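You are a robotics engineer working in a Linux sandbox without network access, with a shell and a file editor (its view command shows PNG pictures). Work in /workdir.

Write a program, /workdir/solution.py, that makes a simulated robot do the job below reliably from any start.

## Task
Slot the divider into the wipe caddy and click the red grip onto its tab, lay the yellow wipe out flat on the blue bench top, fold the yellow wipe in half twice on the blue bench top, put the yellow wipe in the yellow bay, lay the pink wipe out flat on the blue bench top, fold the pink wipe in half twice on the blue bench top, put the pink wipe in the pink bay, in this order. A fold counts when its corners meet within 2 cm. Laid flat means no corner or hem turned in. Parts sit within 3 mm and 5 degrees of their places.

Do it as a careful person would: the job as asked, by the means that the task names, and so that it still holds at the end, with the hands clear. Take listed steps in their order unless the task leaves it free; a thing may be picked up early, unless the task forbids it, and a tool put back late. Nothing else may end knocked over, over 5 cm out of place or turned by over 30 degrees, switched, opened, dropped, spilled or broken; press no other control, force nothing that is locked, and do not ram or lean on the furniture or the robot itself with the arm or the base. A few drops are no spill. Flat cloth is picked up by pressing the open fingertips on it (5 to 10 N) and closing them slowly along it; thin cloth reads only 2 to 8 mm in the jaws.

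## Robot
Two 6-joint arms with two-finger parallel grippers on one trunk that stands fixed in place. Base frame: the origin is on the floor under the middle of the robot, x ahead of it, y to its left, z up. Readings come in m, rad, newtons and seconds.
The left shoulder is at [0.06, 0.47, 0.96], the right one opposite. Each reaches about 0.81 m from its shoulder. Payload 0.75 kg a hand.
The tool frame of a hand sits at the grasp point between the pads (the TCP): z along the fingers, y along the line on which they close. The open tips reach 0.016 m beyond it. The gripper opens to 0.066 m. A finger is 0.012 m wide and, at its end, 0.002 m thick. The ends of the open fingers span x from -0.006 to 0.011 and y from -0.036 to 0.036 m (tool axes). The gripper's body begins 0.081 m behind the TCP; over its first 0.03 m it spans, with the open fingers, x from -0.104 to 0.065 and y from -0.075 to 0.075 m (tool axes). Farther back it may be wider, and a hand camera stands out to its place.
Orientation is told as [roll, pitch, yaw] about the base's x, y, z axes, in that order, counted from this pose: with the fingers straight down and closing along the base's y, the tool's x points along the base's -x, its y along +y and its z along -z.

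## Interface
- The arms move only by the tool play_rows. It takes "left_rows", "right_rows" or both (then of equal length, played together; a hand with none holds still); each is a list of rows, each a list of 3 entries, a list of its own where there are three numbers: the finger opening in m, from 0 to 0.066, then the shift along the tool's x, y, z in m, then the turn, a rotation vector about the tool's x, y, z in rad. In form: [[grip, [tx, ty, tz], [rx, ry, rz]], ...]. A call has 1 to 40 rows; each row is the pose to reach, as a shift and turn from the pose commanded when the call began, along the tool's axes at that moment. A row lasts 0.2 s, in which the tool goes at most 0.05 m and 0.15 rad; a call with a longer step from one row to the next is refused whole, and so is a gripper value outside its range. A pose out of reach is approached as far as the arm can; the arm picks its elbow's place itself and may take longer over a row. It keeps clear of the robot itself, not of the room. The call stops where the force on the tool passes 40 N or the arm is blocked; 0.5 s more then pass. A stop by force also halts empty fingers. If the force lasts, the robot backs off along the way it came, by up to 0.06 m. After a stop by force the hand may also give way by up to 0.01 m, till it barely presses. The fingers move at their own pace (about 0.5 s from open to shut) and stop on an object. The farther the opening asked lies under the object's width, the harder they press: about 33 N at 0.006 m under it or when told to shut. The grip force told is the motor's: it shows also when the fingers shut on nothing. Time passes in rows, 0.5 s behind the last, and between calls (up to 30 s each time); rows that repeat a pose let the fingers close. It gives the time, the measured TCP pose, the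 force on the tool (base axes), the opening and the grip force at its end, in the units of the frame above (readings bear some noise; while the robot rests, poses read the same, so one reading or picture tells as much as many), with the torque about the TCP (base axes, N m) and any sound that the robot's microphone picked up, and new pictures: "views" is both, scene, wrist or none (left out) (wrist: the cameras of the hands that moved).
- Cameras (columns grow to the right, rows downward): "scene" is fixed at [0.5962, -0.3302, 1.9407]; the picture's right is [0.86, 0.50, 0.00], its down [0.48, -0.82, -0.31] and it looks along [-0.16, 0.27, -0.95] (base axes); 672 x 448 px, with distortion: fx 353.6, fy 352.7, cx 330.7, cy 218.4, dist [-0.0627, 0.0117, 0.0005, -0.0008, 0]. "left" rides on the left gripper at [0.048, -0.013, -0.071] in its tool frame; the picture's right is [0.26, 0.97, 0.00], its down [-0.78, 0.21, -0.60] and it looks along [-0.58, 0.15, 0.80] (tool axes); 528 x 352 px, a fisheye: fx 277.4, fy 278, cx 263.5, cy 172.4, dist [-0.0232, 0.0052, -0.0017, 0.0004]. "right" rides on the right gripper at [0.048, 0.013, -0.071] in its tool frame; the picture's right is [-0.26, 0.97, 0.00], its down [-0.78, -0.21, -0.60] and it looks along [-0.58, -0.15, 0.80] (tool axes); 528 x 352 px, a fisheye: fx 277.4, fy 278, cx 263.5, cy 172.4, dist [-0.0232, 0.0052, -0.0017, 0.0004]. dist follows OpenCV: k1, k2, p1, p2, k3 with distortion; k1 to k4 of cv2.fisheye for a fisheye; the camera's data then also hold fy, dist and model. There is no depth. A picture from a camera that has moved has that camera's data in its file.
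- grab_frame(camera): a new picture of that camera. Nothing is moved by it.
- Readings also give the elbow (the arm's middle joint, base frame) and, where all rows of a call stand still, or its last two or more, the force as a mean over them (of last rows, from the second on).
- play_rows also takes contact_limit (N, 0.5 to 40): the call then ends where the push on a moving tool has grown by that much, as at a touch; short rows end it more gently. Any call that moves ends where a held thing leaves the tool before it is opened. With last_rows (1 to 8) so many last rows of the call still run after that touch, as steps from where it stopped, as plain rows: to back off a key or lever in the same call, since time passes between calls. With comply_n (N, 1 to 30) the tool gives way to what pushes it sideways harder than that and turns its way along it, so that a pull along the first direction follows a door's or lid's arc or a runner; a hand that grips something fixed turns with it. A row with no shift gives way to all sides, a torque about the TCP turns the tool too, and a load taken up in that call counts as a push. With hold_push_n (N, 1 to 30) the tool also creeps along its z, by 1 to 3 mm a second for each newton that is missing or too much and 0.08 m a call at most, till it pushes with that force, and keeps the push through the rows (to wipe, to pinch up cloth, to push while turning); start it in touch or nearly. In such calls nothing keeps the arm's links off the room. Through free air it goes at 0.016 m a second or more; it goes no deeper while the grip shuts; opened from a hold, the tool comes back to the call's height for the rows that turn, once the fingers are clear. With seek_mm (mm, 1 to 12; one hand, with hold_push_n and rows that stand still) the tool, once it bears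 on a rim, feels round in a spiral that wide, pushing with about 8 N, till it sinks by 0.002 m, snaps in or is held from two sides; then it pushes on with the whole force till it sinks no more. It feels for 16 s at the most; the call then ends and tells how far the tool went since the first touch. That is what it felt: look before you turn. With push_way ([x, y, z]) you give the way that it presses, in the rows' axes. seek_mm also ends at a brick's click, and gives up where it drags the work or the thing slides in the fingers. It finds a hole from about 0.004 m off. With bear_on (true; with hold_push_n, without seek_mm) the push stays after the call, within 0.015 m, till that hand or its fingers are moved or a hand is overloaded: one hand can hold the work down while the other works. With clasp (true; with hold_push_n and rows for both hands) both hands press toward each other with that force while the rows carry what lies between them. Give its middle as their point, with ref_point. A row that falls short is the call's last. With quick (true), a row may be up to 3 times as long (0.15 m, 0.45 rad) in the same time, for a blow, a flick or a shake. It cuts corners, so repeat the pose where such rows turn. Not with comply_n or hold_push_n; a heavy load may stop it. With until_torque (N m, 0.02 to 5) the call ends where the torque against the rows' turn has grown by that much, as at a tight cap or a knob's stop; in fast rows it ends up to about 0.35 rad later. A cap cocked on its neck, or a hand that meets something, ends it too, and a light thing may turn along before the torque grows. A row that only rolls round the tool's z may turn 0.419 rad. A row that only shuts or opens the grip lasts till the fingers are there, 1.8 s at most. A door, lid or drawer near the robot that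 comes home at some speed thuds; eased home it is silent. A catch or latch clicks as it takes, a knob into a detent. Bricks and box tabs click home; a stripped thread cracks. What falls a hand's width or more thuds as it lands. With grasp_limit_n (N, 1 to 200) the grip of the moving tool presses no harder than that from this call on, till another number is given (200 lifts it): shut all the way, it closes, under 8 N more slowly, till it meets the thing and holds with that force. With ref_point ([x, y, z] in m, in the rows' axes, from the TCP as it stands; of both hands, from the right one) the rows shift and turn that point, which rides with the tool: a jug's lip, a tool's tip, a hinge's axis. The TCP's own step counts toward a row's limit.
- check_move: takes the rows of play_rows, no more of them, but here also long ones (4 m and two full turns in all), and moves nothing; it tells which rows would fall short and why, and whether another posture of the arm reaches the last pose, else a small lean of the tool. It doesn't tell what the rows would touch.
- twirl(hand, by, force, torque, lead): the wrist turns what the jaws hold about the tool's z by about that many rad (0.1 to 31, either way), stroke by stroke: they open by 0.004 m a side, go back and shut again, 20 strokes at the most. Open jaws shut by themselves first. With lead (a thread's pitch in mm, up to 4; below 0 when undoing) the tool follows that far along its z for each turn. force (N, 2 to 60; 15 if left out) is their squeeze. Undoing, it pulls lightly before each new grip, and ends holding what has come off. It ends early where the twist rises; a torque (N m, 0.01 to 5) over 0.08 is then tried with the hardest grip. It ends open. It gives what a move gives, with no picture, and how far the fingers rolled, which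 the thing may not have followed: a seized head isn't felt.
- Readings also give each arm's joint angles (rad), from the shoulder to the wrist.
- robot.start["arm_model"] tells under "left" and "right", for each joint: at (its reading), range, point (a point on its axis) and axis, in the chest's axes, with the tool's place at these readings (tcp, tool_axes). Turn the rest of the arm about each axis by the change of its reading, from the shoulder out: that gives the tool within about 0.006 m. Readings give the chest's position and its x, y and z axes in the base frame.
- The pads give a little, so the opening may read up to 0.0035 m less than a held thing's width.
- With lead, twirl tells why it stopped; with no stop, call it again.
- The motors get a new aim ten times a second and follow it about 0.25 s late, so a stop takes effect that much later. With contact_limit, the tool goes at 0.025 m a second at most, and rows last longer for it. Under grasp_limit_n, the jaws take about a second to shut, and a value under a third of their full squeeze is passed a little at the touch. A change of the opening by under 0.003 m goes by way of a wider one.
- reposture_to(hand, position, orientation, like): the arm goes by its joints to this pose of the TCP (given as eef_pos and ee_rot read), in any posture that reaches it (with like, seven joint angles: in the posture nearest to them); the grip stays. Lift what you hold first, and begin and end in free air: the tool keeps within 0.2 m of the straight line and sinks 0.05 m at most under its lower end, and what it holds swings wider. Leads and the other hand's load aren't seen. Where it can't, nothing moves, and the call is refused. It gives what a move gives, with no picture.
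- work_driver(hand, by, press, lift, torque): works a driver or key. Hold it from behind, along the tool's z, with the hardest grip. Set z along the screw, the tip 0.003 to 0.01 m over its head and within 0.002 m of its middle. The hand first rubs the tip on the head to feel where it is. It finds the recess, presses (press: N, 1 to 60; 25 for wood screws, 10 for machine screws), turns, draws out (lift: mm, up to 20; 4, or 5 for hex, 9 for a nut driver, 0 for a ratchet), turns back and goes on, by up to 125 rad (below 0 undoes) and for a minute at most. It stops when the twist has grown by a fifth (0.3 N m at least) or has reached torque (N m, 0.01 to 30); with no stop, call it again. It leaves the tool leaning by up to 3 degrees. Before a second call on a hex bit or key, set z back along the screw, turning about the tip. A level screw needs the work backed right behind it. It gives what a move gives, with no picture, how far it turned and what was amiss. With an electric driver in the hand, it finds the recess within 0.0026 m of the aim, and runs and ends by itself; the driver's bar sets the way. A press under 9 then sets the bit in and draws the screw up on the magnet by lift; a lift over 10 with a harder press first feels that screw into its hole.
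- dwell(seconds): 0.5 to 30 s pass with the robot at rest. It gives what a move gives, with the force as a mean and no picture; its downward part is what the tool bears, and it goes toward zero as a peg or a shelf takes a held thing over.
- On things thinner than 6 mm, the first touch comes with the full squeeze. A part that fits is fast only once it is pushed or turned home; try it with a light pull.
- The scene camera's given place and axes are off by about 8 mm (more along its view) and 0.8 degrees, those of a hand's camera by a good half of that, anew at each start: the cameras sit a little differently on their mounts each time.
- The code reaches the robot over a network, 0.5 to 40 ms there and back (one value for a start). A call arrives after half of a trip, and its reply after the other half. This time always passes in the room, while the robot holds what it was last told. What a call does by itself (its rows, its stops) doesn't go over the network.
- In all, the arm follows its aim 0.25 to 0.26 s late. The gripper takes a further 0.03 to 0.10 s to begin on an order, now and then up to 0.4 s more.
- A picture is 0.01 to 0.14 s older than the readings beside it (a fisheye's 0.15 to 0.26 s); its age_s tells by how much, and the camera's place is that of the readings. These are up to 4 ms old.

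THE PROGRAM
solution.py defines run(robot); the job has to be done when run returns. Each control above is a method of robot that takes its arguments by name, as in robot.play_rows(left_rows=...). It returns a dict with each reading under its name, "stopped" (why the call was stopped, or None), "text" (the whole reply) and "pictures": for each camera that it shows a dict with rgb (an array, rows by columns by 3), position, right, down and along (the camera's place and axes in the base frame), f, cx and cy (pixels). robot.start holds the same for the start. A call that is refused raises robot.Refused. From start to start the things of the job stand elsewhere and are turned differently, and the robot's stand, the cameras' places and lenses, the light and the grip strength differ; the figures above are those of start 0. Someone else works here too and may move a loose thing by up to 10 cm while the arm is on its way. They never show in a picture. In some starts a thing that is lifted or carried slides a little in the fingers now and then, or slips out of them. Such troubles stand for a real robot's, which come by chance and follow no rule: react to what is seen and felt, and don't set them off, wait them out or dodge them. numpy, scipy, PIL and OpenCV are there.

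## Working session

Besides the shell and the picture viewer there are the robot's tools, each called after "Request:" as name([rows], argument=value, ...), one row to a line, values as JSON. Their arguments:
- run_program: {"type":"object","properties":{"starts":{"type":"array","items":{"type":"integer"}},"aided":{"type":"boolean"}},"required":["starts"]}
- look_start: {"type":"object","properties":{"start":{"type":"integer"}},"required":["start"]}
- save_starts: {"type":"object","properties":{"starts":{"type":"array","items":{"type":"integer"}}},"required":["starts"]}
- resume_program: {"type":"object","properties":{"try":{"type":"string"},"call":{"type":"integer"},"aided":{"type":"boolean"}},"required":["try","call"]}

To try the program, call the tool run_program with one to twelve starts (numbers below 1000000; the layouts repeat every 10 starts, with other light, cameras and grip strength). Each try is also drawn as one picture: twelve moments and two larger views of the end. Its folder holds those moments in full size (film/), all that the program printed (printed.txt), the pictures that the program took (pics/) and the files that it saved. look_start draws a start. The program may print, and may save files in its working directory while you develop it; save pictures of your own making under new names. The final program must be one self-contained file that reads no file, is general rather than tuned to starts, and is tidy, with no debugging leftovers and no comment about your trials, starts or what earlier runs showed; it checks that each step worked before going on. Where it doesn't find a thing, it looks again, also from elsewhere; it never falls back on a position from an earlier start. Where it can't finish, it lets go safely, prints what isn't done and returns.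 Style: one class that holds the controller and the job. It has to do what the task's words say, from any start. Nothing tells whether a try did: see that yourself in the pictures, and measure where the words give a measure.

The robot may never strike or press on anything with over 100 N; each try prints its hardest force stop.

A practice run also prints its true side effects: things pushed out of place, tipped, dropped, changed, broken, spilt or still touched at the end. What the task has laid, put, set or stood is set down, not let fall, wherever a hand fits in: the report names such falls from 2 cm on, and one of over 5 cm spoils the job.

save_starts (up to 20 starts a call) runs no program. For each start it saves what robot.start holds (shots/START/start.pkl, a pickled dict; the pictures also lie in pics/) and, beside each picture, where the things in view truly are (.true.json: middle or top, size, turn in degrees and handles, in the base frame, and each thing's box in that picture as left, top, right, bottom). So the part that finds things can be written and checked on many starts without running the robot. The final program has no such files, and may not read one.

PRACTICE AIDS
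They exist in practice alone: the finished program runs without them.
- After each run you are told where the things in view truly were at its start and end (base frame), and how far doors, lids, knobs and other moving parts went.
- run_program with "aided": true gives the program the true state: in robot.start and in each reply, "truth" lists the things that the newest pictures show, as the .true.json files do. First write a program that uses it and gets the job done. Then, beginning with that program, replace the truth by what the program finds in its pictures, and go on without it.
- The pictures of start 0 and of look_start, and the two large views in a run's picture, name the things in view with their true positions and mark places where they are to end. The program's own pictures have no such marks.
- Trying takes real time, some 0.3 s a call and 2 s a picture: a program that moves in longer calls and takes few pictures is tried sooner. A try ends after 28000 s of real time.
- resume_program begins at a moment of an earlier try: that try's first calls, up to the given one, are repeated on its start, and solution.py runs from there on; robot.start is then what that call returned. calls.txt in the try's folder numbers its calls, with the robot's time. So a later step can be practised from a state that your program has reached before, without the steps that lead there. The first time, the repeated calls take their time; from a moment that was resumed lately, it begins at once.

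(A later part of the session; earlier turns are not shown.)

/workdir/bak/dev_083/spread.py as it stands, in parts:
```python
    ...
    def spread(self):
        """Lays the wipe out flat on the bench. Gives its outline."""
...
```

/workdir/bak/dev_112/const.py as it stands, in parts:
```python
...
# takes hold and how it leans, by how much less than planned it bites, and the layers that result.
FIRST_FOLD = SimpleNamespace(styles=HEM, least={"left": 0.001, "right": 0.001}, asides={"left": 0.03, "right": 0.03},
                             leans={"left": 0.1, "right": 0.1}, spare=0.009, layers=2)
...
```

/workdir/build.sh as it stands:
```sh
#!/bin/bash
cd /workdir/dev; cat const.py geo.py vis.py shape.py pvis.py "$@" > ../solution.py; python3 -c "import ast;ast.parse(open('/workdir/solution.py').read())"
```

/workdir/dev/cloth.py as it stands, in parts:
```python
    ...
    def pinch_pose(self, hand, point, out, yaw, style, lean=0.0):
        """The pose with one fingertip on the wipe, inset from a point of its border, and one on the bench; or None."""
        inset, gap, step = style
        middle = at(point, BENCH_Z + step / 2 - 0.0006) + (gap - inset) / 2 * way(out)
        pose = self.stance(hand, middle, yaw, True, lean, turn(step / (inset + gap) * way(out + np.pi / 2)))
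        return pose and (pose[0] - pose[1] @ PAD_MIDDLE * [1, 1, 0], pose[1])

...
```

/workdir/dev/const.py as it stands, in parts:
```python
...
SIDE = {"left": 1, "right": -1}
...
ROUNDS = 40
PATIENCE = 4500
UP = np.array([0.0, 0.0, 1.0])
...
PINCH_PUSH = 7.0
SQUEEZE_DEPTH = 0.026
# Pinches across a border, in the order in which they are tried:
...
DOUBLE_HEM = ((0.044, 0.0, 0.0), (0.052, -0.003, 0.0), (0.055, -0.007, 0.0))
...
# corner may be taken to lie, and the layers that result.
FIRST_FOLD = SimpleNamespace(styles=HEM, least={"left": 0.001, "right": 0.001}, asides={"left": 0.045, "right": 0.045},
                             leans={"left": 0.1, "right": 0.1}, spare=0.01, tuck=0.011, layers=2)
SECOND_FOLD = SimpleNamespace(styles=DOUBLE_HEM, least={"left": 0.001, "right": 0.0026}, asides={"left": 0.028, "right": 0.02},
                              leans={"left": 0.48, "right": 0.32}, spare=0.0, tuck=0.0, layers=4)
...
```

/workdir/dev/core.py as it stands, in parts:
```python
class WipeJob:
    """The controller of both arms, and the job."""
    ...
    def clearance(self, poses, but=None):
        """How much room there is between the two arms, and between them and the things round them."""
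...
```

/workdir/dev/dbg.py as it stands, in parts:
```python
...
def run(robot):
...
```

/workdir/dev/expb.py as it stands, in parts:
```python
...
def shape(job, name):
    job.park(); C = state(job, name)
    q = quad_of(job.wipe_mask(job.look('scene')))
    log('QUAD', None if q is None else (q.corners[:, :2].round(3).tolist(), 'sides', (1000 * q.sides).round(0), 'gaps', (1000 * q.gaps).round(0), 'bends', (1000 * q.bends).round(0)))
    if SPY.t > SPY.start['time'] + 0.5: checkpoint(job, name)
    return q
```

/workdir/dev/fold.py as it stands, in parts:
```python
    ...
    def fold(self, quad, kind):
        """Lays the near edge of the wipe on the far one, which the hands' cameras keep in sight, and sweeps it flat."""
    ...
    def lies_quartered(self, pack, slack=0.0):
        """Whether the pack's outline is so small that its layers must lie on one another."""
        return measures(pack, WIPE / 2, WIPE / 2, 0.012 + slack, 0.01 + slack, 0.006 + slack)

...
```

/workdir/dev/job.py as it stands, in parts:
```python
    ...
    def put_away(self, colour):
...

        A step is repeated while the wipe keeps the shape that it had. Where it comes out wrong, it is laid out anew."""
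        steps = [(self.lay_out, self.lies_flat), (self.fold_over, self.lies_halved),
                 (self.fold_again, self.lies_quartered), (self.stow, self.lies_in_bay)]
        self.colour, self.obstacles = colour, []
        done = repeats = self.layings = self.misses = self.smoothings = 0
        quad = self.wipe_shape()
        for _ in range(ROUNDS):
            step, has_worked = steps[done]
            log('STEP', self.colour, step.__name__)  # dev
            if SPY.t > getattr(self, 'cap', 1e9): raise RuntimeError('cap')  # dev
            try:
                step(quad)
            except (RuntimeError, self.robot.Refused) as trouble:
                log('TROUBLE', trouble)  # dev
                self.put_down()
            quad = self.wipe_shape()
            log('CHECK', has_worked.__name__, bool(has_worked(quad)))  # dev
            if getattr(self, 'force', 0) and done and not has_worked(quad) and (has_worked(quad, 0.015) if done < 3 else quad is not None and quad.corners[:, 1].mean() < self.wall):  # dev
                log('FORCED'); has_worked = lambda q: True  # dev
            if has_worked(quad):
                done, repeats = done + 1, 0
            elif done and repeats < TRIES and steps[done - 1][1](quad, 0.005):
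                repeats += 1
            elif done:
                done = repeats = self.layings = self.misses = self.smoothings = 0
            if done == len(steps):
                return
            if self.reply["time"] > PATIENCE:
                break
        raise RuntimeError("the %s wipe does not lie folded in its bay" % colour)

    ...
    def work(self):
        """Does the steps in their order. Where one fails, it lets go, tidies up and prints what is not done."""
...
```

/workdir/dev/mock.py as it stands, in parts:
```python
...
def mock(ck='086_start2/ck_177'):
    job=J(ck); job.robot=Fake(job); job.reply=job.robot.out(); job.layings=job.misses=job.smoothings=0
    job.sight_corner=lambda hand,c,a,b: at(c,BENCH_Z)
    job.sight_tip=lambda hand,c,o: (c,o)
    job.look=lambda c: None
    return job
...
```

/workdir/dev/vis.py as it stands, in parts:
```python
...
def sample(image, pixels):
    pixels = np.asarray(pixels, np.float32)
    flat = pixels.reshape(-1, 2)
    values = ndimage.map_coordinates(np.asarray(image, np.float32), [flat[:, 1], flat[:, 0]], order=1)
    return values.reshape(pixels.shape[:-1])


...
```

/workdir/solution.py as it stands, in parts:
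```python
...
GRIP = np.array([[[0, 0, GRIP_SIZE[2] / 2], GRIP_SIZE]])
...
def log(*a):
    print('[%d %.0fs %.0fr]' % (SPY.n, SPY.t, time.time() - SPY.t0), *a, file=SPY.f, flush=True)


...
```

View /workdir/v/m.png

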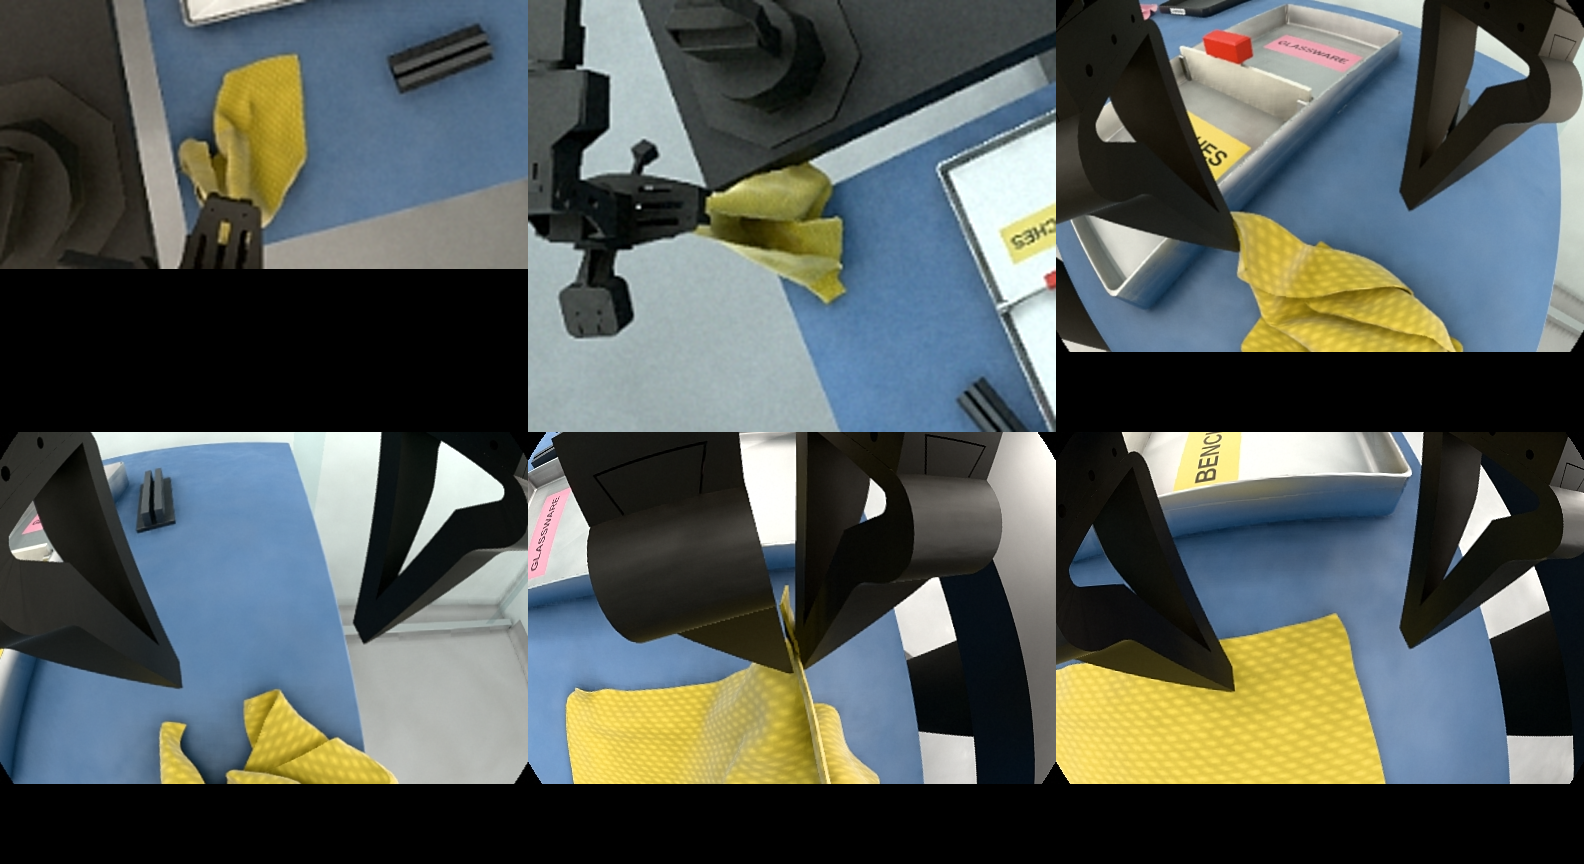

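```bash
cd /workdir && cat runs/11[23]_*/log.txt | grep -o "pinched \[.*\]" | grep -o "[0-9]\.[0-9]*" | sort -n | head -24 | tr '\n' ' '; echo; cp -r dev bak/dev_113 && python3 - <<'E'
def sub(f,a,b):
    s=open('dev/'+f).read(); assert s.count(a)==1,(f,a,s.count(a)); open('dev/'+f,'w').write(s.replace(a,b))
sub('const.py','asides={"left": 0.045, "right": 0.045}','asides={"left": 0.03, "right": 0.03}')
sub('const.py','spare=0.01,','spare=0.008,')
sub('const.py','asides={"left": 0.028, "right": 0.02}','asides={"left": 0.025, "right": 0.025}')
sub('const.py','SQUEEZE_DEPTH = 0.026','SQUEEZE_DEPTH = 0.023')
sub('const.py','"right": 0.0026}','"right": 0.0025}')
sub('const.py','PATIENCE = 4500','# Seconds after which no wipe is laid out anew.\nPATIENCE = 1600')
sub('fold.py','0.012 + slack, 0.01 + slack, 0.006 + slack)','0.012 + slack, 0.007 + slack, 0.006 + slack)')
sub('job.py','''            if self.reply["time"] > PATIENCE:
                break
''','')
sub('job.py','''            step, has_worked = steps[done]
''','''            if not done and self.reply["time"] > PATIENCE:
                break
            step, has_worked = steps[done]
''')
sub('job.py','''                except (RuntimeError, self.robot.Refused) as trouble:
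                    print(''','''                except Exception as trouble:
                    print(''')
E
cat > final.sh <<'E'
#!/bin/bash
cd /workdir/dev
{ cat const.py geo.py vis.py shape.py pvis.py core.py parts.py trays.py cloth.py spread.py fold.py job.py | grep -v '# dev$'; printf '\n\ndef run(robot):\n    WipeJob(robot).work()\n'; } > ../final.py
E
chmod +x final.sh; ./final.sh; ./b.sh; python3 - <<'E'
import ast,re,builtins
s=open('/workdir/final.py').read(); t=ast.parse(s); print(len(s.splitlines()),'lines; longest',max(map(len,s.splitlines())))
names=[n.name for n in ast.walk(t) if isinstance(n,(ast.FunctionDef,ast.ClassDef))]
for n in t.body:
    if isinstance(n,ast.Assign): names+=[x.id for tg in n.targets for x in ast.walk(tg) if isinstance(x,ast.Name)]
    if isinstance(n,(ast.Import,ast.ImportFrom)): names+=[(a.asname or a.name) for a in n.names]
print('unused',[n for n in names if len(re.findall(r'\b%s\b'%n,s))<2])
defined=set(names)|set(dir(builtins))|{x.id for x in ast.walk(t) if isinstance(x,ast.Name) and isinstance(x.ctx,ast.Store)}|{a.arg for a in ast.walk(t) if isinstance(a,ast.arg)}|{h.name for h in ast.walk(t) if isinstance(h,ast.ExceptHandler)}
print('undefined',{x.id for x in ast.walk(t) if isinstance(x,ast.Name)}-defined)
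for f in ast.walk(t):
    if isinstance(f,ast.FunctionDef):
        st={x.id for x in ast.walk(f) if isinstance(x,ast.Name) and isinstance(x.ctx,ast.Store)}|{a.arg for a in ast.walk(f) if isinstance(a,ast.arg)}|{h.name for h in ast.walk(f) if isinstance(h,ast.ExceptHandler) and h.name}
        ld={x.id for x in ast.walk(f) if isinstance(x,ast.Name) and isinstance(x.ctx,ast.Load)}
        u=st-ld-{'_'}
        if u: print('unused local',f.name,u)
attrs=set(re.findall(r'self\.(\w+)',s)); print('attr once',[a for a in attrs if len(re.findall(r'\.%s\b'%a,s))<2 and 'def %s('%a not in s])
print([l for l in s.splitlines() if re.search(r'truth|open\(|print\(|\bdev\b|SPY|log\(',l)])
print([n.name for n in t.body if isinstance(n,ast.ClassDef)])
E
python3 - <<'E' 2>&1 | tail -5
exec(open('/workdir/dev/mock.py').read())
job=mock()
for aL,aR in ((0.028,0.02),(0.025,0.025)):
  for w in (0.145,0.14):
    P={h:job.pinch_pose(h,np.array([0.30,job.wall+0.14+SIDE[h]*(w/2-a),0.742]),np.pi,np.pi-SIDE[h]*np.pi/2,DOUBLE_HEM[0],SECOND_FOLD.leans[h]) for h,a in (('left',aL),('right',aR))}
    print(aL,aR,w,job.clearance(P))
E
```

```text
0.0 0.0 0.0 0.0 0.001 0.0011 0.0014 0.0014 0.0015 0.0015 0.0015 0.0015 0.0015 0.0015 0.0016 0.0016 0.0016 0.0016 0.0016 0.0017 0.0017 0.0017 0.0017 0.0017 
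2015 lines; longest 140
unused ['on_plane', '__init__']
undefined set()
unused local part_colours {'b'}
unused local lag_for {'self'}
unused local lies_square {'self'}
unused local lies_halved {'self'}
unused local lies_quartered {'self'}
unused local put_away {'trouble'}
attr once []
['    u, v = np.log(rgb[..., 0] / rgb[..., 1]), np.log(rgb[..., 2] / rgb[..., 1])', '                    print("Not done: %s (%s)." % (", ".join(list(plan)[k:]), trouble))']
['WipeJob']
0.028 0.02 0.145 0.015092160738685828
0.028 0.02 0.14 0.015092160738685828
0.025 0.025 0.145 0.015092160738685828
0.025 0.025 0.14 0.015092160738685828
```

```bash
cd /workdir; cat final.sh; grep -n "on_plane" dev/*.py; grep -n "def part_colours" -A25 dev/*.py; grep -n "as trouble" dev/*.py; grep -n PATIENCE dev/*.py
```

```text
#!/bin/bash
cd /workdir/dev
{ cat const.py geo.py vis.py shape.py pvis.py core.py parts.py trays.py cloth.py spread.py fold.py job.py | grep -v '# dev$'; printf '\n\ndef run(robot):\n    WipeJob(robot).work()\n'; } > ../final.py
dev/exp8.py:7:    return p + np.median((on_plane(v, px, BENCH_Z + 0.0015) - p) @ way(out)) * way(out) if len(f) else p
dev/sheet.py:11:                q=on_plane(v,project(v,np.array(p)),0.742)
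dev/tops.py:14:            q=on_plane(v,project(v,np.array(p)),0.74)
dev/vis.py:32:def on_plane(view, pixels, z):
dev/pvis.py:68:def part_colours(view, boxes):
dev/pvis.py-69-    """What tells a part from its ground: a field that falls at its outline, the pixels in it and those round it."""
dev/pvis.py-70-    r, g, b = np.moveaxis(view.rgb, 2, 0)
dev/pvis.py-71-    if boxes is GRIP:
dev/pvis.py-72-        return r - g, view.red, ~view.red & (view.light > 60)
dev/pvis.py-73-    return r, pale_of(view, 90), view.blue | dark_of(view)
dev/job.py:21:            except (RuntimeError, self.robot.Refused) as trouble:
dev/job.py:64:                except Exception as trouble:
dev/spread_084.py:191:            except RuntimeError as trouble:
dev/const.py:23:PATIENCE = 1600
dev/job.py:14:            if not done and self.reply["time"] > PATIENCE:
```

```bash
cd /workdir; sed -n 25,45p dev/vis.py; cat dev/job.py; cat dev/const.py
```

```text
    return to_pixels(view.lens, (np.asarray(points, float) - view.place) @ view.axes)


def rays(view, pixels):
    return to_rays(view.lens, pixels) @ view.axes.T


def on_plane(view, pixels, z):
    """Where the rays of these pixels meet the level z."""
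    d = rays(view, pixels)
    return view.place + d * ((z - view.place[2]) / np.minimum(d[..., 2], -1e-3))[..., None]


def sample(image, pixels):
    pixels = np.asarray(pixels, np.float32)
    flat = pixels.reshape(-1, 2)
    values = ndimage.map_coordinates(np.asarray(image, np.float32), [flat[:, 1], flat[:, 0]], order=1)
    return values.reshape(pixels.shape[:-1])


def in_frame(view, pixels, margin=4):

    # ------------------------------------------------------------ the job

    def put_away(self, colour):
        """Lays a wipe out, folds it twice and stows it, looking at it after each step.

        A step is repeated while the wipe keeps the shape that it had. Where it comes out wrong, it is laid out anew."""
        steps = [(self.lay_out, self.lies_flat), (self.fold_over, self.lies_halved),
                 (self.fold_again, self.lies_quartered), (self.stow, self.lies_in_bay)]
        self.colour, self.obstacles = colour, []
        done = repeats = self.layings = self.misses = self.smoothings = 0
        quad = self.wipe_shape()
        for _ in range(ROUNDS):
            if not done and self.reply["time"] > PATIENCE:
                break
            step, has_worked = steps[done]
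            log('STEP', self.colour, step.__name__)  # dev
            if SPY.t > getattr(self, 'cap', 1e9): raise RuntimeError('cap')  # dev
            try:
                step(quad)
            except (RuntimeError, self.robot.Refused) as trouble:
                log('TROUBLE', trouble)  # dev
                self.put_down()
            quad = self.wipe_shape()
            log('CHECK', has_worked.__name__, bool(has_worked(quad)))  # dev
            if getattr(self, 'force', 0) and done and not has_worked(quad) and (has_worked(quad, 0.015) if done < 3 else quad is not None and quad.corners[:, 1].mean() < self.wall):  # dev
                log('FORCED'); has_worked = lambda q: True  # dev
            if has_worked(quad):
                done, repeats = done + 1, 0
            elif done and repeats < TRIES and steps[done - 1][1](quad, 0.005):
                repeats += 1
            elif done:
                done = repeats = self.layings = self.misses = self.smoothings = 0
            if done == len(steps):
                return
        raise RuntimeError("the %s wipe does not lie folded in its bay" % colour)

    def prepare(self):
        for hand in HANDS:
            self.anchor(hand)
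        if not any(self.calibrate() for _ in range(TRIES)):
            raise RuntimeError("the caddy does not stand still")

    def back_off(self):
        """Sets down what the hands hold and takes them away."""
        with suppress(RuntimeError, self.robot.Refused):
            if self.site is not None:
                self.put_down()
            elif self.holds("right"):
                self.return_part(GRIP if self.grips_part(GRIP) else DIVIDER)
            self.park()

    def work(self):
        """Does the steps in their order. Where one fails, it lets go, tidies up and prints what is not done."""
        steps = {"calibrating the arms": self.prepare, "slotting in the divider": self.slot_divider,
                 "clicking on the red grip": self.click_grip, "making room on the bench": self.make_room,
                 "folding and stowing the yellow wipe": lambda: self.put_away("yellow"),
                 "folding and stowing the pink wipe": lambda: self.put_away("pink")}
        for plan in (steps, {"putting the trays back": self.put_trays_back}):
            for k, step in enumerate(plan.values()):
                try:
                    step()
                    checkpoint(self, 'done ' + list(plan)[k])  # dev
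                except Exception as trouble:
                    print("Not done: %s (%s)." % (", ".join(list(plan)[k:]), trouble))
                    log('NOT DONE', list(plan)[k], trouble)  # dev
                    self.back_off()
                    break
        self.park()
"""Fits a divider and its grip into a wipe caddy, then spreads, folds and stows two wipes.

The arms first calibrate themselves on the bench and the caddy. From then on all poses are
true poses in the base frame, in metres and radians.
"""
from contextlib import suppress
from itertools import product
from types import SimpleNamespace

import cv2
import numpy as np
from scipy import ndimage
from scipy.optimize import least_squares
from scipy.spatial import KDTree
from scipy.spatial.transform import Rotation

HANDS = ("left", "right")
SIDE = {"left": 1, "right": -1}
OTHER = {"left": "right", "right": "left"}
TRIES = 4
ROUNDS = 40
# Seconds after which no wipe is laid out anew.
PATIENCE = 1600
UP = np.array([0.0, 0.0, 1.0])
DOWN = np.diag([-1.0, 1.0, -1.0])

# The arms. Joints: base, shoulder, elbow, forearm roll, wrist, tool roll.
REACH_MARGIN = 0.02
SAG = np.array([0.0, 0.015, 0.010, 0.0, 0.001, 0.0])
STICTION = np.array([0.003, 0.009, 0.008, 0.0015, 0.002, 0.004])
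STIFFNESS = np.array([250.0, 250.0, 250.0, 80.0, 80.0, 50.0])
OPEN = 0.066
TIP = 0.016
FINGER_MIDDLE = 0.0027
PAD_MIDDLE = np.array([0.0015, 0.0, -0.007])
# Straight edges of a finger (tool axes, y from its pad): one end, the other end, the way out.
FINGER_EDGES = np.array([[[-0.0021, 0.0, TIP], [-0.0146, 0.0034, -0.019], [-1, -1, 0]],
                         [[0.0075, 0.0, TIP], [-0.0021, 0.0, TIP], [0, -1, 1]],
                         [[0.0075, 0.0022, TIP], [0.0116, 0.0108, -0.004], [1, 1, 0]]])
# Balls that cover a gripper (tool axes): x, y, z and radius.
HAND_BALLS = np.array([[0.002, -0.01, 0.0, 0.011], [0.002, 0.01, 0.0, 0.011], [0, -0.015, -0.024, 0.018],
                       [0, 0.015, -0.024, 0.018], [0, -0.03, -0.055, 0.025], [0, 0.03, -0.055, 0.025],
                       [0, -0.05, -0.09, 0.032], [0, 0.05, -0.09, 0.032], [-0.08, 0, -0.105, 0.034],
                       [0.042, 0, -0.085, 0.034], [0, 0, -0.145, 0.045], [0, 0, -0.2, 0.045]])
PLATFORM_X, PLATFORM_Z = 0.16, 0.83
NEAREST = 0.28

# The things. The caddy's own x runs from the yellow bay to the pink one.
BENCH_Z = 0.74
BENCH_SIZE = (0.59, 1.29)
CADDY_SIZE = (0.40, 0.20)
CADDY_FLOOR = BENCH_Z + 0.004
CADDY_RIM = BENCH_Z + 0.04
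LABEL_SIZE = (0.05, 0.13)
LABEL_X = {"yellow": -0.07, "pink": 0.13}
BAY_SIZE = (0.196, 0.196)
BAY_X = {"yellow": -0.10, "pink": 0.10}
REST_SIZE = (0.12, 0.044)
REST_SEAT = BENCH_Z + 0.006
GRIP_SIZE = (0.05, 0.018, 0.022)
DIVIDER_HEIGHT, TAB_HEIGHT = 0.048, 0.018
# The boxes of the two parts: middle and size, from the middle of the part's lower side.
DIVIDER = np.array([[[0, 0, DIVIDER_HEIGHT / 2], [0.192, 0.004, DIVIDER_HEIGHT]],
                    [[0, 0, DIVIDER_HEIGHT + TAB_HEIGHT / 2], [0.036, 0.004, TAB_HEIGHT]]])
GRIP = np.array([[[0, 0, GRIP_SIZE[2] / 2], GRIP_SIZE]])
GRIP_SEAT = CADDY_FLOOR + 0.052
GRIP_TOP = GRIP_SEAT + GRIP_SIZE[2]
TRAY_SIZE = (0.24, 0.19)
TRAY_RIM = BENCH_Z + 0.025
OVERHANG = 0.008
WIPE = 0.29
WIPE_THICKNESS = 0.0022
PINCH_PUSH = 7.0
SQUEEZE_DEPTH = 0.023
# Pinches across a border, in the order in which they are tried:
# how far the fingertips stand inside and outside it, and the step between them.
HEM = ((0.025, 0.008, 0.002), (0.03, 0.007, 0.0005), (0.03, 0.007, 0.004))
DOUBLE_HEM = ((0.044, 0.0, 0.0), (0.052, -0.003, 0.0), (0.055, -0.007, 0.0))
# The folds: the pinches, the least opening with all layers in them, how far beside its corner each hand
# takes hold and how it leans, by how much less than planned it bites, how far inside the outline a far
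# corner may be taken to lie, and the layers that result.
FIRST_FOLD = SimpleNamespace(styles=HEM, least={"left": 0.001, "right": 0.001}, asides={"left": 0.03, "right": 0.03},
                             leans={"left": 0.1, "right": 0.1}, spare=0.008, tuck=0.011, layers=2)
SECOND_FOLD = SimpleNamespace(styles=DOUBLE_HEM, least={"left": 0.001, "right": 0.0025}, asides={"left": 0.025, "right": 0.025},
                              leans={"left": 0.48, "right": 0.32}, spare=0.0, tuck=0.0, layers=4)
SQUEEZE_PUSH, SLIDE_PUSH, STROKE_PUSH, PIN_PUSH, PAT_PUSH = 5.0, 4.0, 1.5, 8.0, 6.0
# The fingertips' ways. Down onto a corner: how far inside it, and how high.
PAT = ((0.03, 0.052), (0.022, 0.035), (0.013, 0.011))
# Over a hem that has been laid down: how far short of the edge, what share of the way from the pinch
# out to the corner, and how high over the layers.
SWEEP = ((0.085, 0.0, 0.05), (0.085, 0.0, 0.011), (0.04, 0.5, 0.005), (0.014, 1.0, 0.003))
# Across a bay, corner to corner: how far short of their end, and how high.
INTO_BAY = ((0.205, 0.27), (0.205, 0.2), (0.095, 0.095), (0.03, 0.04), (0.0, 0.016))

# The level map onto which pictures are drawn: its corner, its cells and their size.
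MAP_CORNER = np.array([0.05, -0.80])
MAP_SHAPE = (450, 850)
CELL = 0.002
```

```bash
cd /workdir; python3 - <<'E'
import re
p='dev/vis.py'; s=open(p).read()
a=s.index('def on_plane'); b=s.index('def sample(')
open('dev/on_plane_old.py','w').write(s[a:b])
s=s[:a]+s[b:]; open(p,'w').write(s)
p='dev/pvis.py'; s=open(p).read()
s=s.replace("""    r, g, b = np.moveaxis(view.rgb, 2, 0)
    if boxes is GRIP:""","""    r, g, _ = np.moveaxis(view.rgb, 2, 0)
    if boxes is GRIP:"""); open(p,'w').write(s)
p='dev/job.py'; s=open(p).read()
s=s.replace("""                log('TROUBLE', trouble)  # dev
""","""                print("Broken off at the %s wipe: %s." % (colour, trouble))
                log('TROUBLE', trouble)  # dev
"""); open(p,'w').write(s)
E
./final.sh; cp final.py solution.py; python3 -c "
import ast,sys
import solution
print('ok', len(open('solution.py').read().splitlines()))
"; grep -nE "log\(|truth|SPY|checkpoint|open\(|# dev" solution.py | head; grep -n "rays(" solution.py | head -5; mkdir -p bak/dev_114; cp dev/*.py bak/dev_114/; cp solution.py bak/solution_114.py
```

```text
ok 2010
215:    u, v = np.log(rgb[..., 0] / rgb[..., 1]), np.log(rgb[..., 2] / rgb[..., 1])
189:def to_rays(lens, pixels):
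235:def rays(view, pixels):
236:    return to_rays(view.lens, pixels) @ view.axes.T
403:def find_trays(view, bench, caddy):
468:        parts.append((to_rays(view.lens, pixels), own[found], own_alongs[found], np.full(len(found), on_caddy)))
```

Request:
run_program(starts=[30,33,36,38], aided=false)

```text
start 30: the program ran to its end; ended at 178 s after 86 calls; force stops 0; side effects: none; picture: runs/114_start30/film.png
truly, at the start (base frame, m): divider middle [0.617, -0.428, 0.779], turned -16.0 degrees; red grip middle [0.433, -0.501, 0.751], turned -13.0 degrees; yellow wipe middle [0.337, 0.4, 0.765], its own corners [[0.321, 0.513, 0.741], [0.325, 0.408, 0.745], [0.435, 0.328, 0.754], [0.25, 0.416, 0.775]], 28% lying open; blue bench top top [0.51, 0.05, 0.74], turned -90.0 degrees; yellow bay top [0.355, -0.25, 0.744], turned -90.0 degrees; pink wipe middle [0.569, 0.405, 0.762], its own corners [[0.605, 0.476, 0.745], [0.536, 0.431, 0.745], [0.515, 0.291, 0.777], [0.682, 0.417, 0.745]], 27% lying open; pink bay top [0.555, -0.25, 0.744], turned -90.0 degrees; white wash tray middle [0.346, 0.354, 0.752], turned -92.0 degrees; divider rest middle [0.617, -0.428, 0.752], turned -16.0 degrees
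truly, at the end (base frame, m): divider middle [0.618, -0.431, 0.779], turned -16.0 degrees; red grip middle [0.433, -0.501, 0.751], turned -13.0 degrees; yellow wipe middle [0.337, 0.4, 0.765], its own corners [[0.321, 0.513, 0.741], [0.325, 0.408, 0.745], [0.435, 0.328, 0.754], [0.25, 0.416, 0.775]], 28% lying open; blue bench top top [0.51, 0.05, 0.74], turned -90.0 degrees; yellow bay top [0.356, -0.249, 0.744], turned -90.0 degrees; pink wipe middle [0.569, 0.405, 0.762], its own corners [[0.605, 0.476, 0.745], [0.536, 0.431, 0.745], [0.515, 0.291, 0.777], [0.682, 0.417, 0.745]], 27% lying open; pink bay top [0.556, -0.249, 0.744], turned -90.0 degrees; white wash tray middle [0.346, 0.354, 0.752], turned -92.0 degrees
Not done: slotting in the divider, clicking on the red grip, making room on the bench, folding and stowing the yellow wipe, folding and stowing the pink wipe (the divider is not in its slots).

start 33: the program ran to its end; ended at 1751 s after 849 calls; force stops 0; side effects: none; picture: runs/114_start33/film.png
truly, at the start (base frame, m): divider middle [0.585, -0.442, 0.779], turned 3.0 degrees; red grip middle [0.467, -0.509, 0.751], turned -137.0 degrees; yellow wipe middle [0.337, 0.394, 0.761], its own corners [[0.308, 0.498, 0.745], [0.342, 0.421, 0.745], [0.436, 0.345, 0.774], [0.25, 0.382, 0.745]], 28% lying open; blue bench top top [0.51, 0.05, 0.74], turned -90.0 degrees; yellow bay top [0.355, -0.25, 0.744], turned -90.0 degrees; pink wipe middle [0.569, 0.413, 0.765], its own corners [[0.592, 0.491, 0.742], [0.534, 0.413, 0.741], [0.508, 0.288, 0.745], [0.679, 0.44, 0.755]], 29% lying open; pink bay top [0.555, -0.25, 0.744], turned -90.0 degrees; white wash tray middle [0.34, 0.378, 0.752], turned -99.0 degrees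; wipe caddy middle [0.455, -0.25, 0.76], turned -90.0 degrees; black wash tray middle [0.593, 0.298, 0.752], turned -84.0 degrees
truly, at the end (base frame, m): divider middle [0.455, -0.251, 0.777], turned 90.0 degrees; red grip middle [0.455, -0.251, 0.807], turned -90.0 degrees; yellow wipe middle [0.361, -0.253, 0.749], its own corners [[0.417, -0.336, 0.754], [0.429, -0.324, 0.752], [0.427, -0.323, 0.746], [0.432, -0.322, 0.745]], 27% lying open; blue bench top top [0.51, 0.05, 0.74], turned -90.0 degrees; yellow bay top [0.355, -0.25, 0.744], turned -90.0 degrees; pink wipe middle [0.388, 0.103, 0.744], its own corners [[0.285, -0.087, 0.747], [0.301, 0.192, 0.744], [0.579, 0.187, 0.741], [0.291, 0.205, 0.741]], 51% lying open; pink bay top [0.555, -0.25, 0.744], turned -90.0 degrees; white wash tray middle [0.34, 0.378, 0.752], turned -99.0 degrees
Broken off at the yellow wipe: the fingers have met something.
Not done: folding and stowing the pink wipe (the pink wipe does not lie folded in its bay).

start 36: the program ran to its end; ended at 1822 s after 875 calls; force stops 0; side effects: none; picture: runs/114_start36/film.png
truly, at the start (base frame, m): divider middle [0.428, -0.441, 0.779], turned -30.0 degrees; red grip middle [0.26, -0.413, 0.751], turned -92.0 degrees; yellow wipe middle [0.336, 0.403, 0.764], its own corners [[0.323, 0.524, 0.745], [0.344, 0.419, 0.745], [0.432, 0.318, 0.746], [0.263, 0.423, 0.755]], 25% lying open; blue bench top top [0.51, 0.05, 0.74], turned -90.0 degrees; yellow bay top [0.355, -0.25, 0.744], turned -90.0 degrees; pink wipe middle [0.574, 0.422, 0.766], its own corners [[0.593, 0.491, 0.741], [0.552, 0.42, 0.745], [0.512, 0.312, 0.745], [0.688, 0.445, 0.741]], 27% lying open; pink bay top [0.555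, -0.25, 0.744], turned -90.0 degrees; white wash tray middle [0.351, 0.427, 0.752], turned -88.0 degrees; black wash tray middle [0.58, 0.304, 0.752], turned -91.0 degrees; wipe caddy middle [0.455, -0.25, 0.76], turned -90.0 degrees
truly, at the end (base frame, m): divider middle [0.455, -0.249, 0.777], turned 90.0 degrees; red grip middle [0.455, -0.249, 0.807], turned -90.0 degrees; yellow wipe middle [0.427, 0.064, 0.742], its own corners [[0.572, 0.213, 0.744], [0.548, -0.048, 0.741], [0.286, -0.071, 0.757], [0.281, 0.197, 0.75]], 97% lying open; blue bench top top [0.51, 0.05, 0.74], turned -90.0 degrees; yellow bay top [0.355, -0.25, 0.744], turned -90.0 degrees; pink wipe middle [0.579, 0.454, 0.765], its own corners [[0.599, 0.522, 0.741], [0.558, 0.449, 0.745], [0.517, 0.346, 0.745], [0.695, 0.481, 0.741]], 27% lying open; pink bay top [0.555, -0.25, 0.744], turned -90.0 degrees; white wash tray middle [0.363, 0.425, 0.752], turned -90.0 degrees; divider rest middle [0.427, -0.442, 0.752], turned -30.0 degrees
Broken off at the yellow wipe: the wipe is not in the fingers.
Broken off at the yellow wipe: the fingers have met something.
Not done: folding and stowing the yellow wipe, folding and stowing the pink wipe (the yellow wipe does not lie folded in its bay).

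start 38: the program ran to its end; ended at 1674 s after 793 calls; force stops 1, the hardest at 40 N; side effects: none; picture: runs/114_start38/film.png
truly, at the start (base frame, m): divider middle [0.674, -0.324, 0.779], turned -20.0 degrees; red grip middle [0.362, -0.406, 0.751], turned -18.0 degrees; yellow wipe middle [0.387, 0.505, 0.762], its own corners [[0.373, 0.626, 0.745], [0.381, 0.519, 0.745], [0.481, 0.391, 0.743], [0.325, 0.536, 0.745]], 27% lying open; blue bench top top [0.56, 0.15, 0.74], turned -90.0 degrees; yellow bay top [0.405, -0.15, 0.744], turned -90.0 degrees; pink wipe middle [0.625, 0.506, 0.765], its own corners [[0.65, 0.594, 0.741], [0.574, 0.525, 0.746], [0.552, 0.425, 0.745], [0.667, 0.499, 0.745]], 24% lying open; pink bay top [0.605, -0.15, 0.744], turned -90.0 degrees; white wash tray middle [0.4, 0.545, 0.752], turned -90.0 degrees; black wash tray middle [0.637, 0.432, 0.752], turned -96.0 degrees
truly, at the end (base frame, m): divider middle [0.504, -0.157, 0.777], turned 90.0 degrees; red grip middle [0.504, -0.157, 0.807], turned 90.0 degrees; yellow wipe middle [0.405, -0.162, 0.749], its own corners [[0.478, -0.226, 0.756], [0.472, -0.222, 0.756], [0.476, -0.234, 0.745], [0.477, -0.23, 0.745]], 26% lying open; blue bench top top [0.56, 0.15, 0.74], turned -90.0 degrees; yellow bay top [0.405, -0.156, 0.744], turned -90.0 degrees; pink wipe middle [0.435, 0.153, 0.742], its own corners [[0.586, 0.299, 0.745], [0.535, 0.053, 0.744], [0.286, 0.004, 0.741], [0.303, 0.288, 0.748]], 95% lying open; pink bay top [0.605, -0.156, 0.744], turned -90.0 degrees; white wash tray middle [0.4, 0.545, 0.752], turned -90.0 degrees
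Broken off at the yellow wipe: no corner of the wipe shows.
Broken off at the yellow wipe: no corner of the wipe shows.
Broken off at the yellow wipe: the wipe is not in the fingers.
Broken off at the pink wipe: the wipe is not in the fingers.
Broken off at the pink wipe: no corner of the wipe shows.
Not done: folding and stowing the pink wipe (the pink wipe does not lie folded in its bay).
```

```bash
cd /workdir; for s in 30 33 36 38; do echo == $s; ls runs/114_start$s | head -20; ls runs/114_start$s/pics | wc -l; done; cat runs/114_start30/calls.txt | cut -c1-260
```

```text
== 30
calls.txt
film
film.png
pics
printed.txt
solution.py
64
== 33
calls.txt
film
film.png
pics
printed.txt
solution.py
324
== 36
calls.txt
film
film.png
pics
printed.txt
solution.py
312
== 38
calls.txt
film
film.png
pics
printed.txt
solution.py
294
1 0.8 s reposture_to
2 1.5 s reposture_to
3 6.8 s play_rows
4 6.9 s grab_frame
5 12.1 s play_rows
6 12.1 s grab_frame
7 16.5 s play_rows
8 16.5 s grab_frame
9 20.4 s play_rows
10 20.4 s grab_frame
11 24.9 s play_rows
12 24.9 s grab_frame
13 28.2 s play_rows
14 28.3 s grab_frame
15 34.4 s play_rows
16 40.6 s play_rows
17 40.6 s grab_frame
18 43.7 s play_rows
19 43.7 s grab_frame
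20 48.4 s play_rows
21 48.4 s grab_frame
22 51.7 s play_rows
23 51.8 s grab_frame
24 57.6 s play_rows
25 58.3 s grab_frame
26 58.4 s grab_frame
27 62.7 s play_rows
28 63.4 s reposture_to
29 63.5 s grab_frame
30 67.0 s play_rows
31 67.8 s reposture_to
32 67.8 s grab_frame
33 69.4 s play_rows
34 70.8 s play_rows
35 72.1 s play_rows
36 72.9 s play_rows
37 78.6 s play_rows
38 79.4 s reposture_to
39 79.4 s grab_frame
40 80.3 s play_rows
41 87.9 s play_rows
42 89.2 s play_rows
43 90.6 s play_rows
44 91.3 s play_rows
45 92.2 s play_rows
46 98.0 s play_rows
47 99.1 s play_rows
48 106.7 s play_rows
49 107.6 s play_rows
50 108.7 s play_rows
51 113.1 s play_rows
52 113.1 s grab_frame
53 117.6 s play_rows
54 118.3 s reposture_to
55 118.3 s grab_frame
56 122.5 s play_rows
57 122.5 s grab_frame
58 126.8 s play_rows
59 127.6 s reposture_to
60 127.6 s grab_frame
61 131.8 s play_rows
62 131.8 s grab_frame
63 136.1 s play_rows
64 136.9 s reposture_to
65 136.9 s grab_frame
66 141.1 s play_rows
67 141.1 s grab_frame
68 145.4 s play_rows
69 146.2 s reposture_to
70 146.2 s grab_frame
71 150.5 s play_rows
72 150.5 s grab_frame
73 154.8 s play_rows
74 155.6 s reposture_to
75 155.6 s grab_frame
76 159.8 s play_rows
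77 159.8 s grab_frame
78 164.1 s play_rows
79 164.8 s reposture_to
80 164.9 s grab_frame
81 169.0 s play_rows
82 169.1 s grab_frame
83 173.4 s play_rows
84 174.1 s reposture_to
85 174.2 s grab_frame
86 178.3 s play_rows
```

View /workdir/runs/114_start30/film.png

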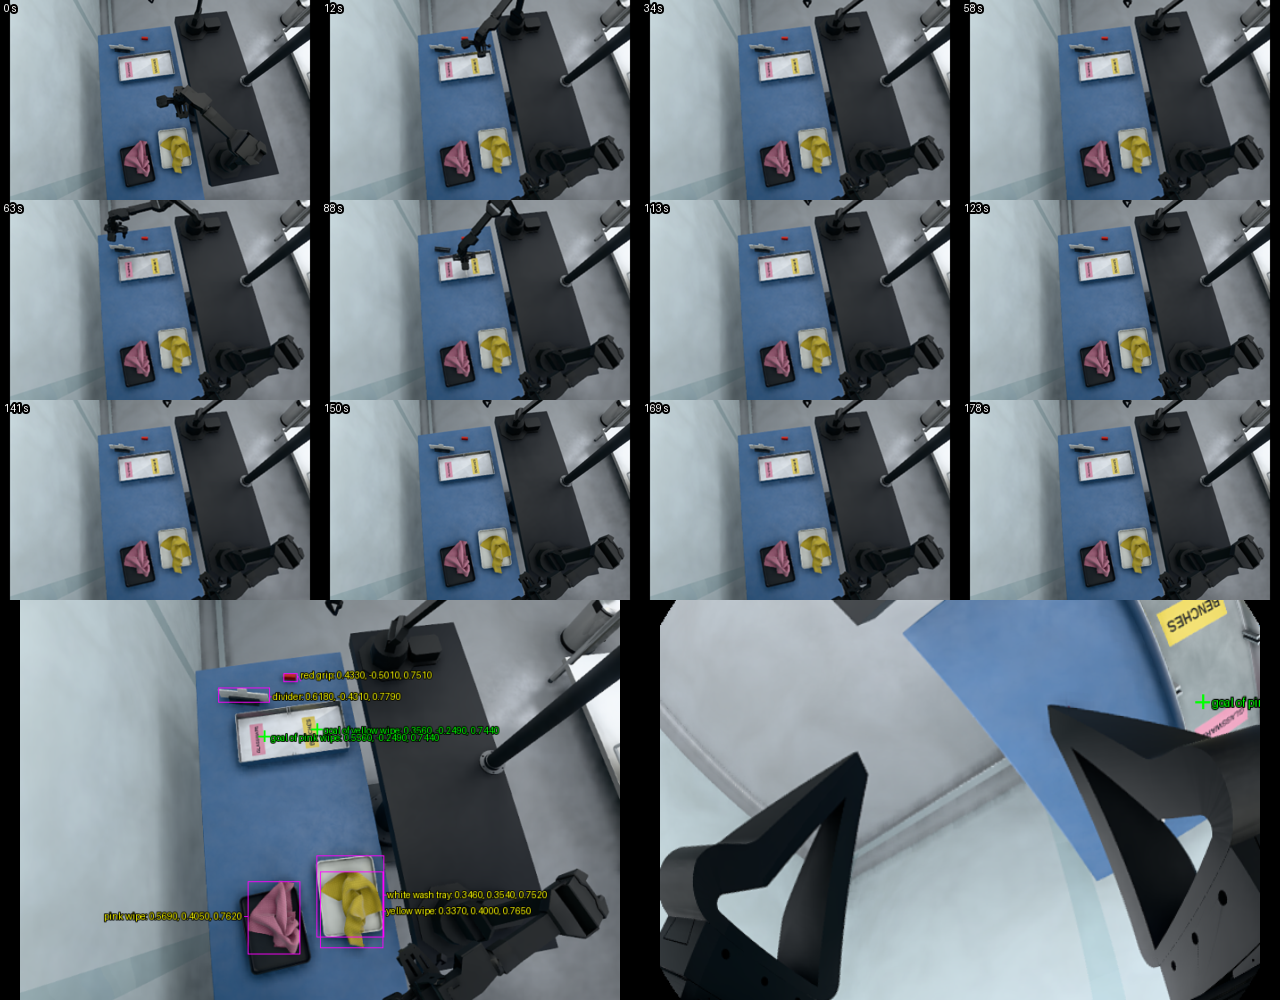

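```bash
cd /workdir; cat dev/parts.py
```

```text
    # ------------------------------------------------------------ the divider and its grip

    def sight_part(self, boxes, pose, seat, spread):
        """The x, y and heading of a standing part, fitted in the right hand's picture; or None."""
        def pose_of(x):
            return placed(pose, [x[0], x[1], seat]), rot_z(pose[2] + x[2])

        self.anchor("right")
        view = self.look("right")
        x, share = fit_part(view, boxes, pose_of, np.array(spread), part_colours(view, boxes))
        log('sight_part', (1000 * x).round(1), 'share %.2f' % share, 'truth err', part_error(np.r_[pose_of(x)[0][:2], pose[2] + x[2]], boxes))  # dev
        return np.r_[pose_of(x)[0][:2], pose[2] + x[2]] if share > 0.35 else None

    def over(self, point, yaw, level):
        """The right hand's pose with the fingertips at a point, turned by yaw or half a turn more."""
        bearing = self.bearing("right", point)
        pose = self.stance("right", point, bearing + wrap(yaw - bearing, np.pi), level)
        if pose is None:
            raise RuntimeError("the right hand cannot reach")
        return pose

    def take_part(self, boxes, pose, seat, height):
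        """Looks at a part from two sides, grips it and lifts it. Gives its pose in the tool's axes, or None."""
        top = seat + boxes[-1, 0, 2] + boxes[-1, 1, 2] / 2
        self.swing({"right": self.over(at(pose, top + 0.085), pose[2] + np.pi / 2, False)}, grips={"right": OPEN})
        first = self.sight_part(boxes, pose, seat, [0.02, 0.02, 0.2])
        if first is None:
            return None
        self.swing({"right": self.over(at(first, top + 0.02), first[2], True)})
        pose = self.sight_part(boxes, first, seat, [0.0007, 0.005, 0.05])
        if pose is None or np.linalg.norm((pose - first)[:2]) > 0.005:
            self.shift("right", 0.06 * UP)
            return None
        position, axes = self.over(at(pose, seat + height), pose[2], True)
        position, width = position - FINGER_MIDDLE * axes[:, 0], boxes[0, 1, 1]
        self.glide({"right": [(position + 0.03 * UP, axes), (position, axes)]}, grips={"right": width + 0.02}, speed=0.06)
        self.set_grip({"right": 0.0}, rows=3, hold=1)
        self.origin = position, axes = self.pose("right")
        along = axes.T @ way(pose[2]) * np.sign(axes[:, 1] @ way(pose[2] + np.pi / 2)) * [1, 0, 1]
        held = (at(pose, seat) - position) @ axes * [1, 0, 1], np.column_stack([along, [0, 1, 0], np.cross(along, [0, 1, 0])])
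        if self.grips_part(boxes):
            self.shift("right", (CADDY_RIM + 0.02 - seat) * UP, speed=0.08)
        log('taken', self.opening('right'))  # dev
        if self.grips_part(boxes):
            return held
        self.release_part(boxes)
        return None

    def grips_part(self, boxes):
        return -0.0033 < self.opening("right") - boxes[0, 1, 1] < 0.002

    def release_part(self, boxes):
        self.set_grip({"right": boxes[0, 1, 1] + 0.022})
        self.shift("right", 0.07 * UP)

    def raise_over(self, pose, height):
        """Takes what the right hand holds to a height over a pose, first upward, then across."""
        here = self.target("right")[0]
        self.move("right", at(here, max(here[2], pose[0][2] + height, CADDY_RIM + 0.065)))
        self.swing({"right": (pose[0] + height * UP, pose[1])})

    def return_part(self, boxes):
        """Sets a held part down where it was picked up."""
        self.raise_over(self.origin, 0.06)
        for attempt in range(TRIES):
            if self.work_in(self.origin, 0.03, 0.0, 0.0, 0.001 + 0.001 * attempt):
                break
        self.release_part(boxes)

    def bring(self, held, seat, height):
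        """Takes a held part to a height over its seat in the caddy. Gives the tool's pose for the seat."""
        for _ in range(3):
            poses = [rot_z(self.caddy[2] + side * np.pi / 2) @ held[1].T for side in (1, -1)]
            poses = [(placed(self.caddy, seat) - axes @ held[0], axes) for axes in poses]
            poses = [pose for pose in poses if self.reaches("right", *pose, 0.006)]
            if not poses:
                raise RuntimeError("the caddy is out of reach")
            self.raise_over(poses[0], height)
            self.anchor("right")
            seen = self.fit_caddy(self.look("right"), self.caddy)
            if seen is not None and apart(seen, self.caddy) < 0.007:
                break
            self.survey()
        return poses[0]

    def work_in(self, pose, start, end, along, across):
        """Lowers what the right hand holds between two heights over its seat, rubbing it to and fro.

        Gives whether it has come down."""
        position, axes = pose
        self.move("right", position + start * UP, axes, speed=0.05)
        angles = np.arange(33) * np.pi / 2
        sway = np.column_stack([across * np.sin(0.6 * angles), along * np.sin(angles), np.linspace(start, end, len(angles))])
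        self.glide({"right": [(position + rot_z(heading(axes[:, 1])) @ step, axes) for step in [*sway, end * UP]]},
                   speed=0.04, hold=1)
        log('worked', (self.pose("right")[0][2] - position[2] - end).round(4))  # dev
        return self.pose("right")[0][2] < position[2] + end + 0.004

    def press_home(self, pose, force):
        """Presses what the right hand holds onto its seat. Gives how far above it the hand stays."""
        self.move("right", *pose, speed=0.04)
        self.play({"right": [self.goal["right"]] * 3}, pushes={"right": force * np.arange(1, 4) / 3}, hold=1)
        height = self.pose("right")[0][2] - pose[0][2]
        self.play({"right": [self.goal["right"]]})
        log('home', height)  # dev
        return height

    def slot_divider(self):
        """Takes the divider from its rest and works it down into the caddy's slots.

        A divider that has missed them has tilted in the fingers, so it goes back into its rest."""
        for attempt in range(2 * TRIES):
            pose = find_divider(self.survey(), self.bench, self.caddy)
            held = None if pose is None else self.take_part(DIVIDER, pose, REST_SEAT, 0.034)
            if held is None:
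                continue
            pose = self.bring(held, CADDY_FLOOR * UP, 0.06)
            show(self, DIVIDER, 'above')  # dev
            along, across = 0.003 + 0.001 * (attempt // 2 % 2), 0.001 + 0.001 * (attempt % 3)
            if self.work_in(pose, 0.041, 0.027, along, across) and self.press_home(pose, 6) < 0.009 and self.grips_part(DIVIDER):
                position, axes = self.pose("right")
                self.tab = (position + axes @ held[0] - at(self.caddy, 0)) @ rot_z(self.caddy[2])
                self.release_part(DIVIDER)
                return
            self.return_part(DIVIDER)
        raise RuntimeError("the divider is not in its slots")

    def click_grip(self):
        """Takes the red grip and presses it onto the divider's tab until it snaps."""
        for _ in range(2 * TRIES):
            pose = find_grip(self.survey(), self.bench)
            held = None if pose is None else self.take_part(GRIP, pose, BENCH_Z, 0.006)
            for retry in range(0 if held is None else 3):
                pose = self.bring(held, at(self.tab, GRIP_SEAT), 0.035)
                show(self, GRIP, 'above')  # dev
                if not self.grips_part(GRIP):
                    break
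                self.snapped = False
                if self.work_in(pose, 0.018, 0.006, 0.0015 + 0.001 * retry, 0.001 + 0.001 * retry):
                    self.press_home(pose, 12 + 6 * retry)
                if self.snapped:
                    self.release_part(GRIP)
                    return
            if self.grips_part(GRIP):
                self.return_part(GRIP)
        raise RuntimeError("the red grip has not clicked onto the tab")
```

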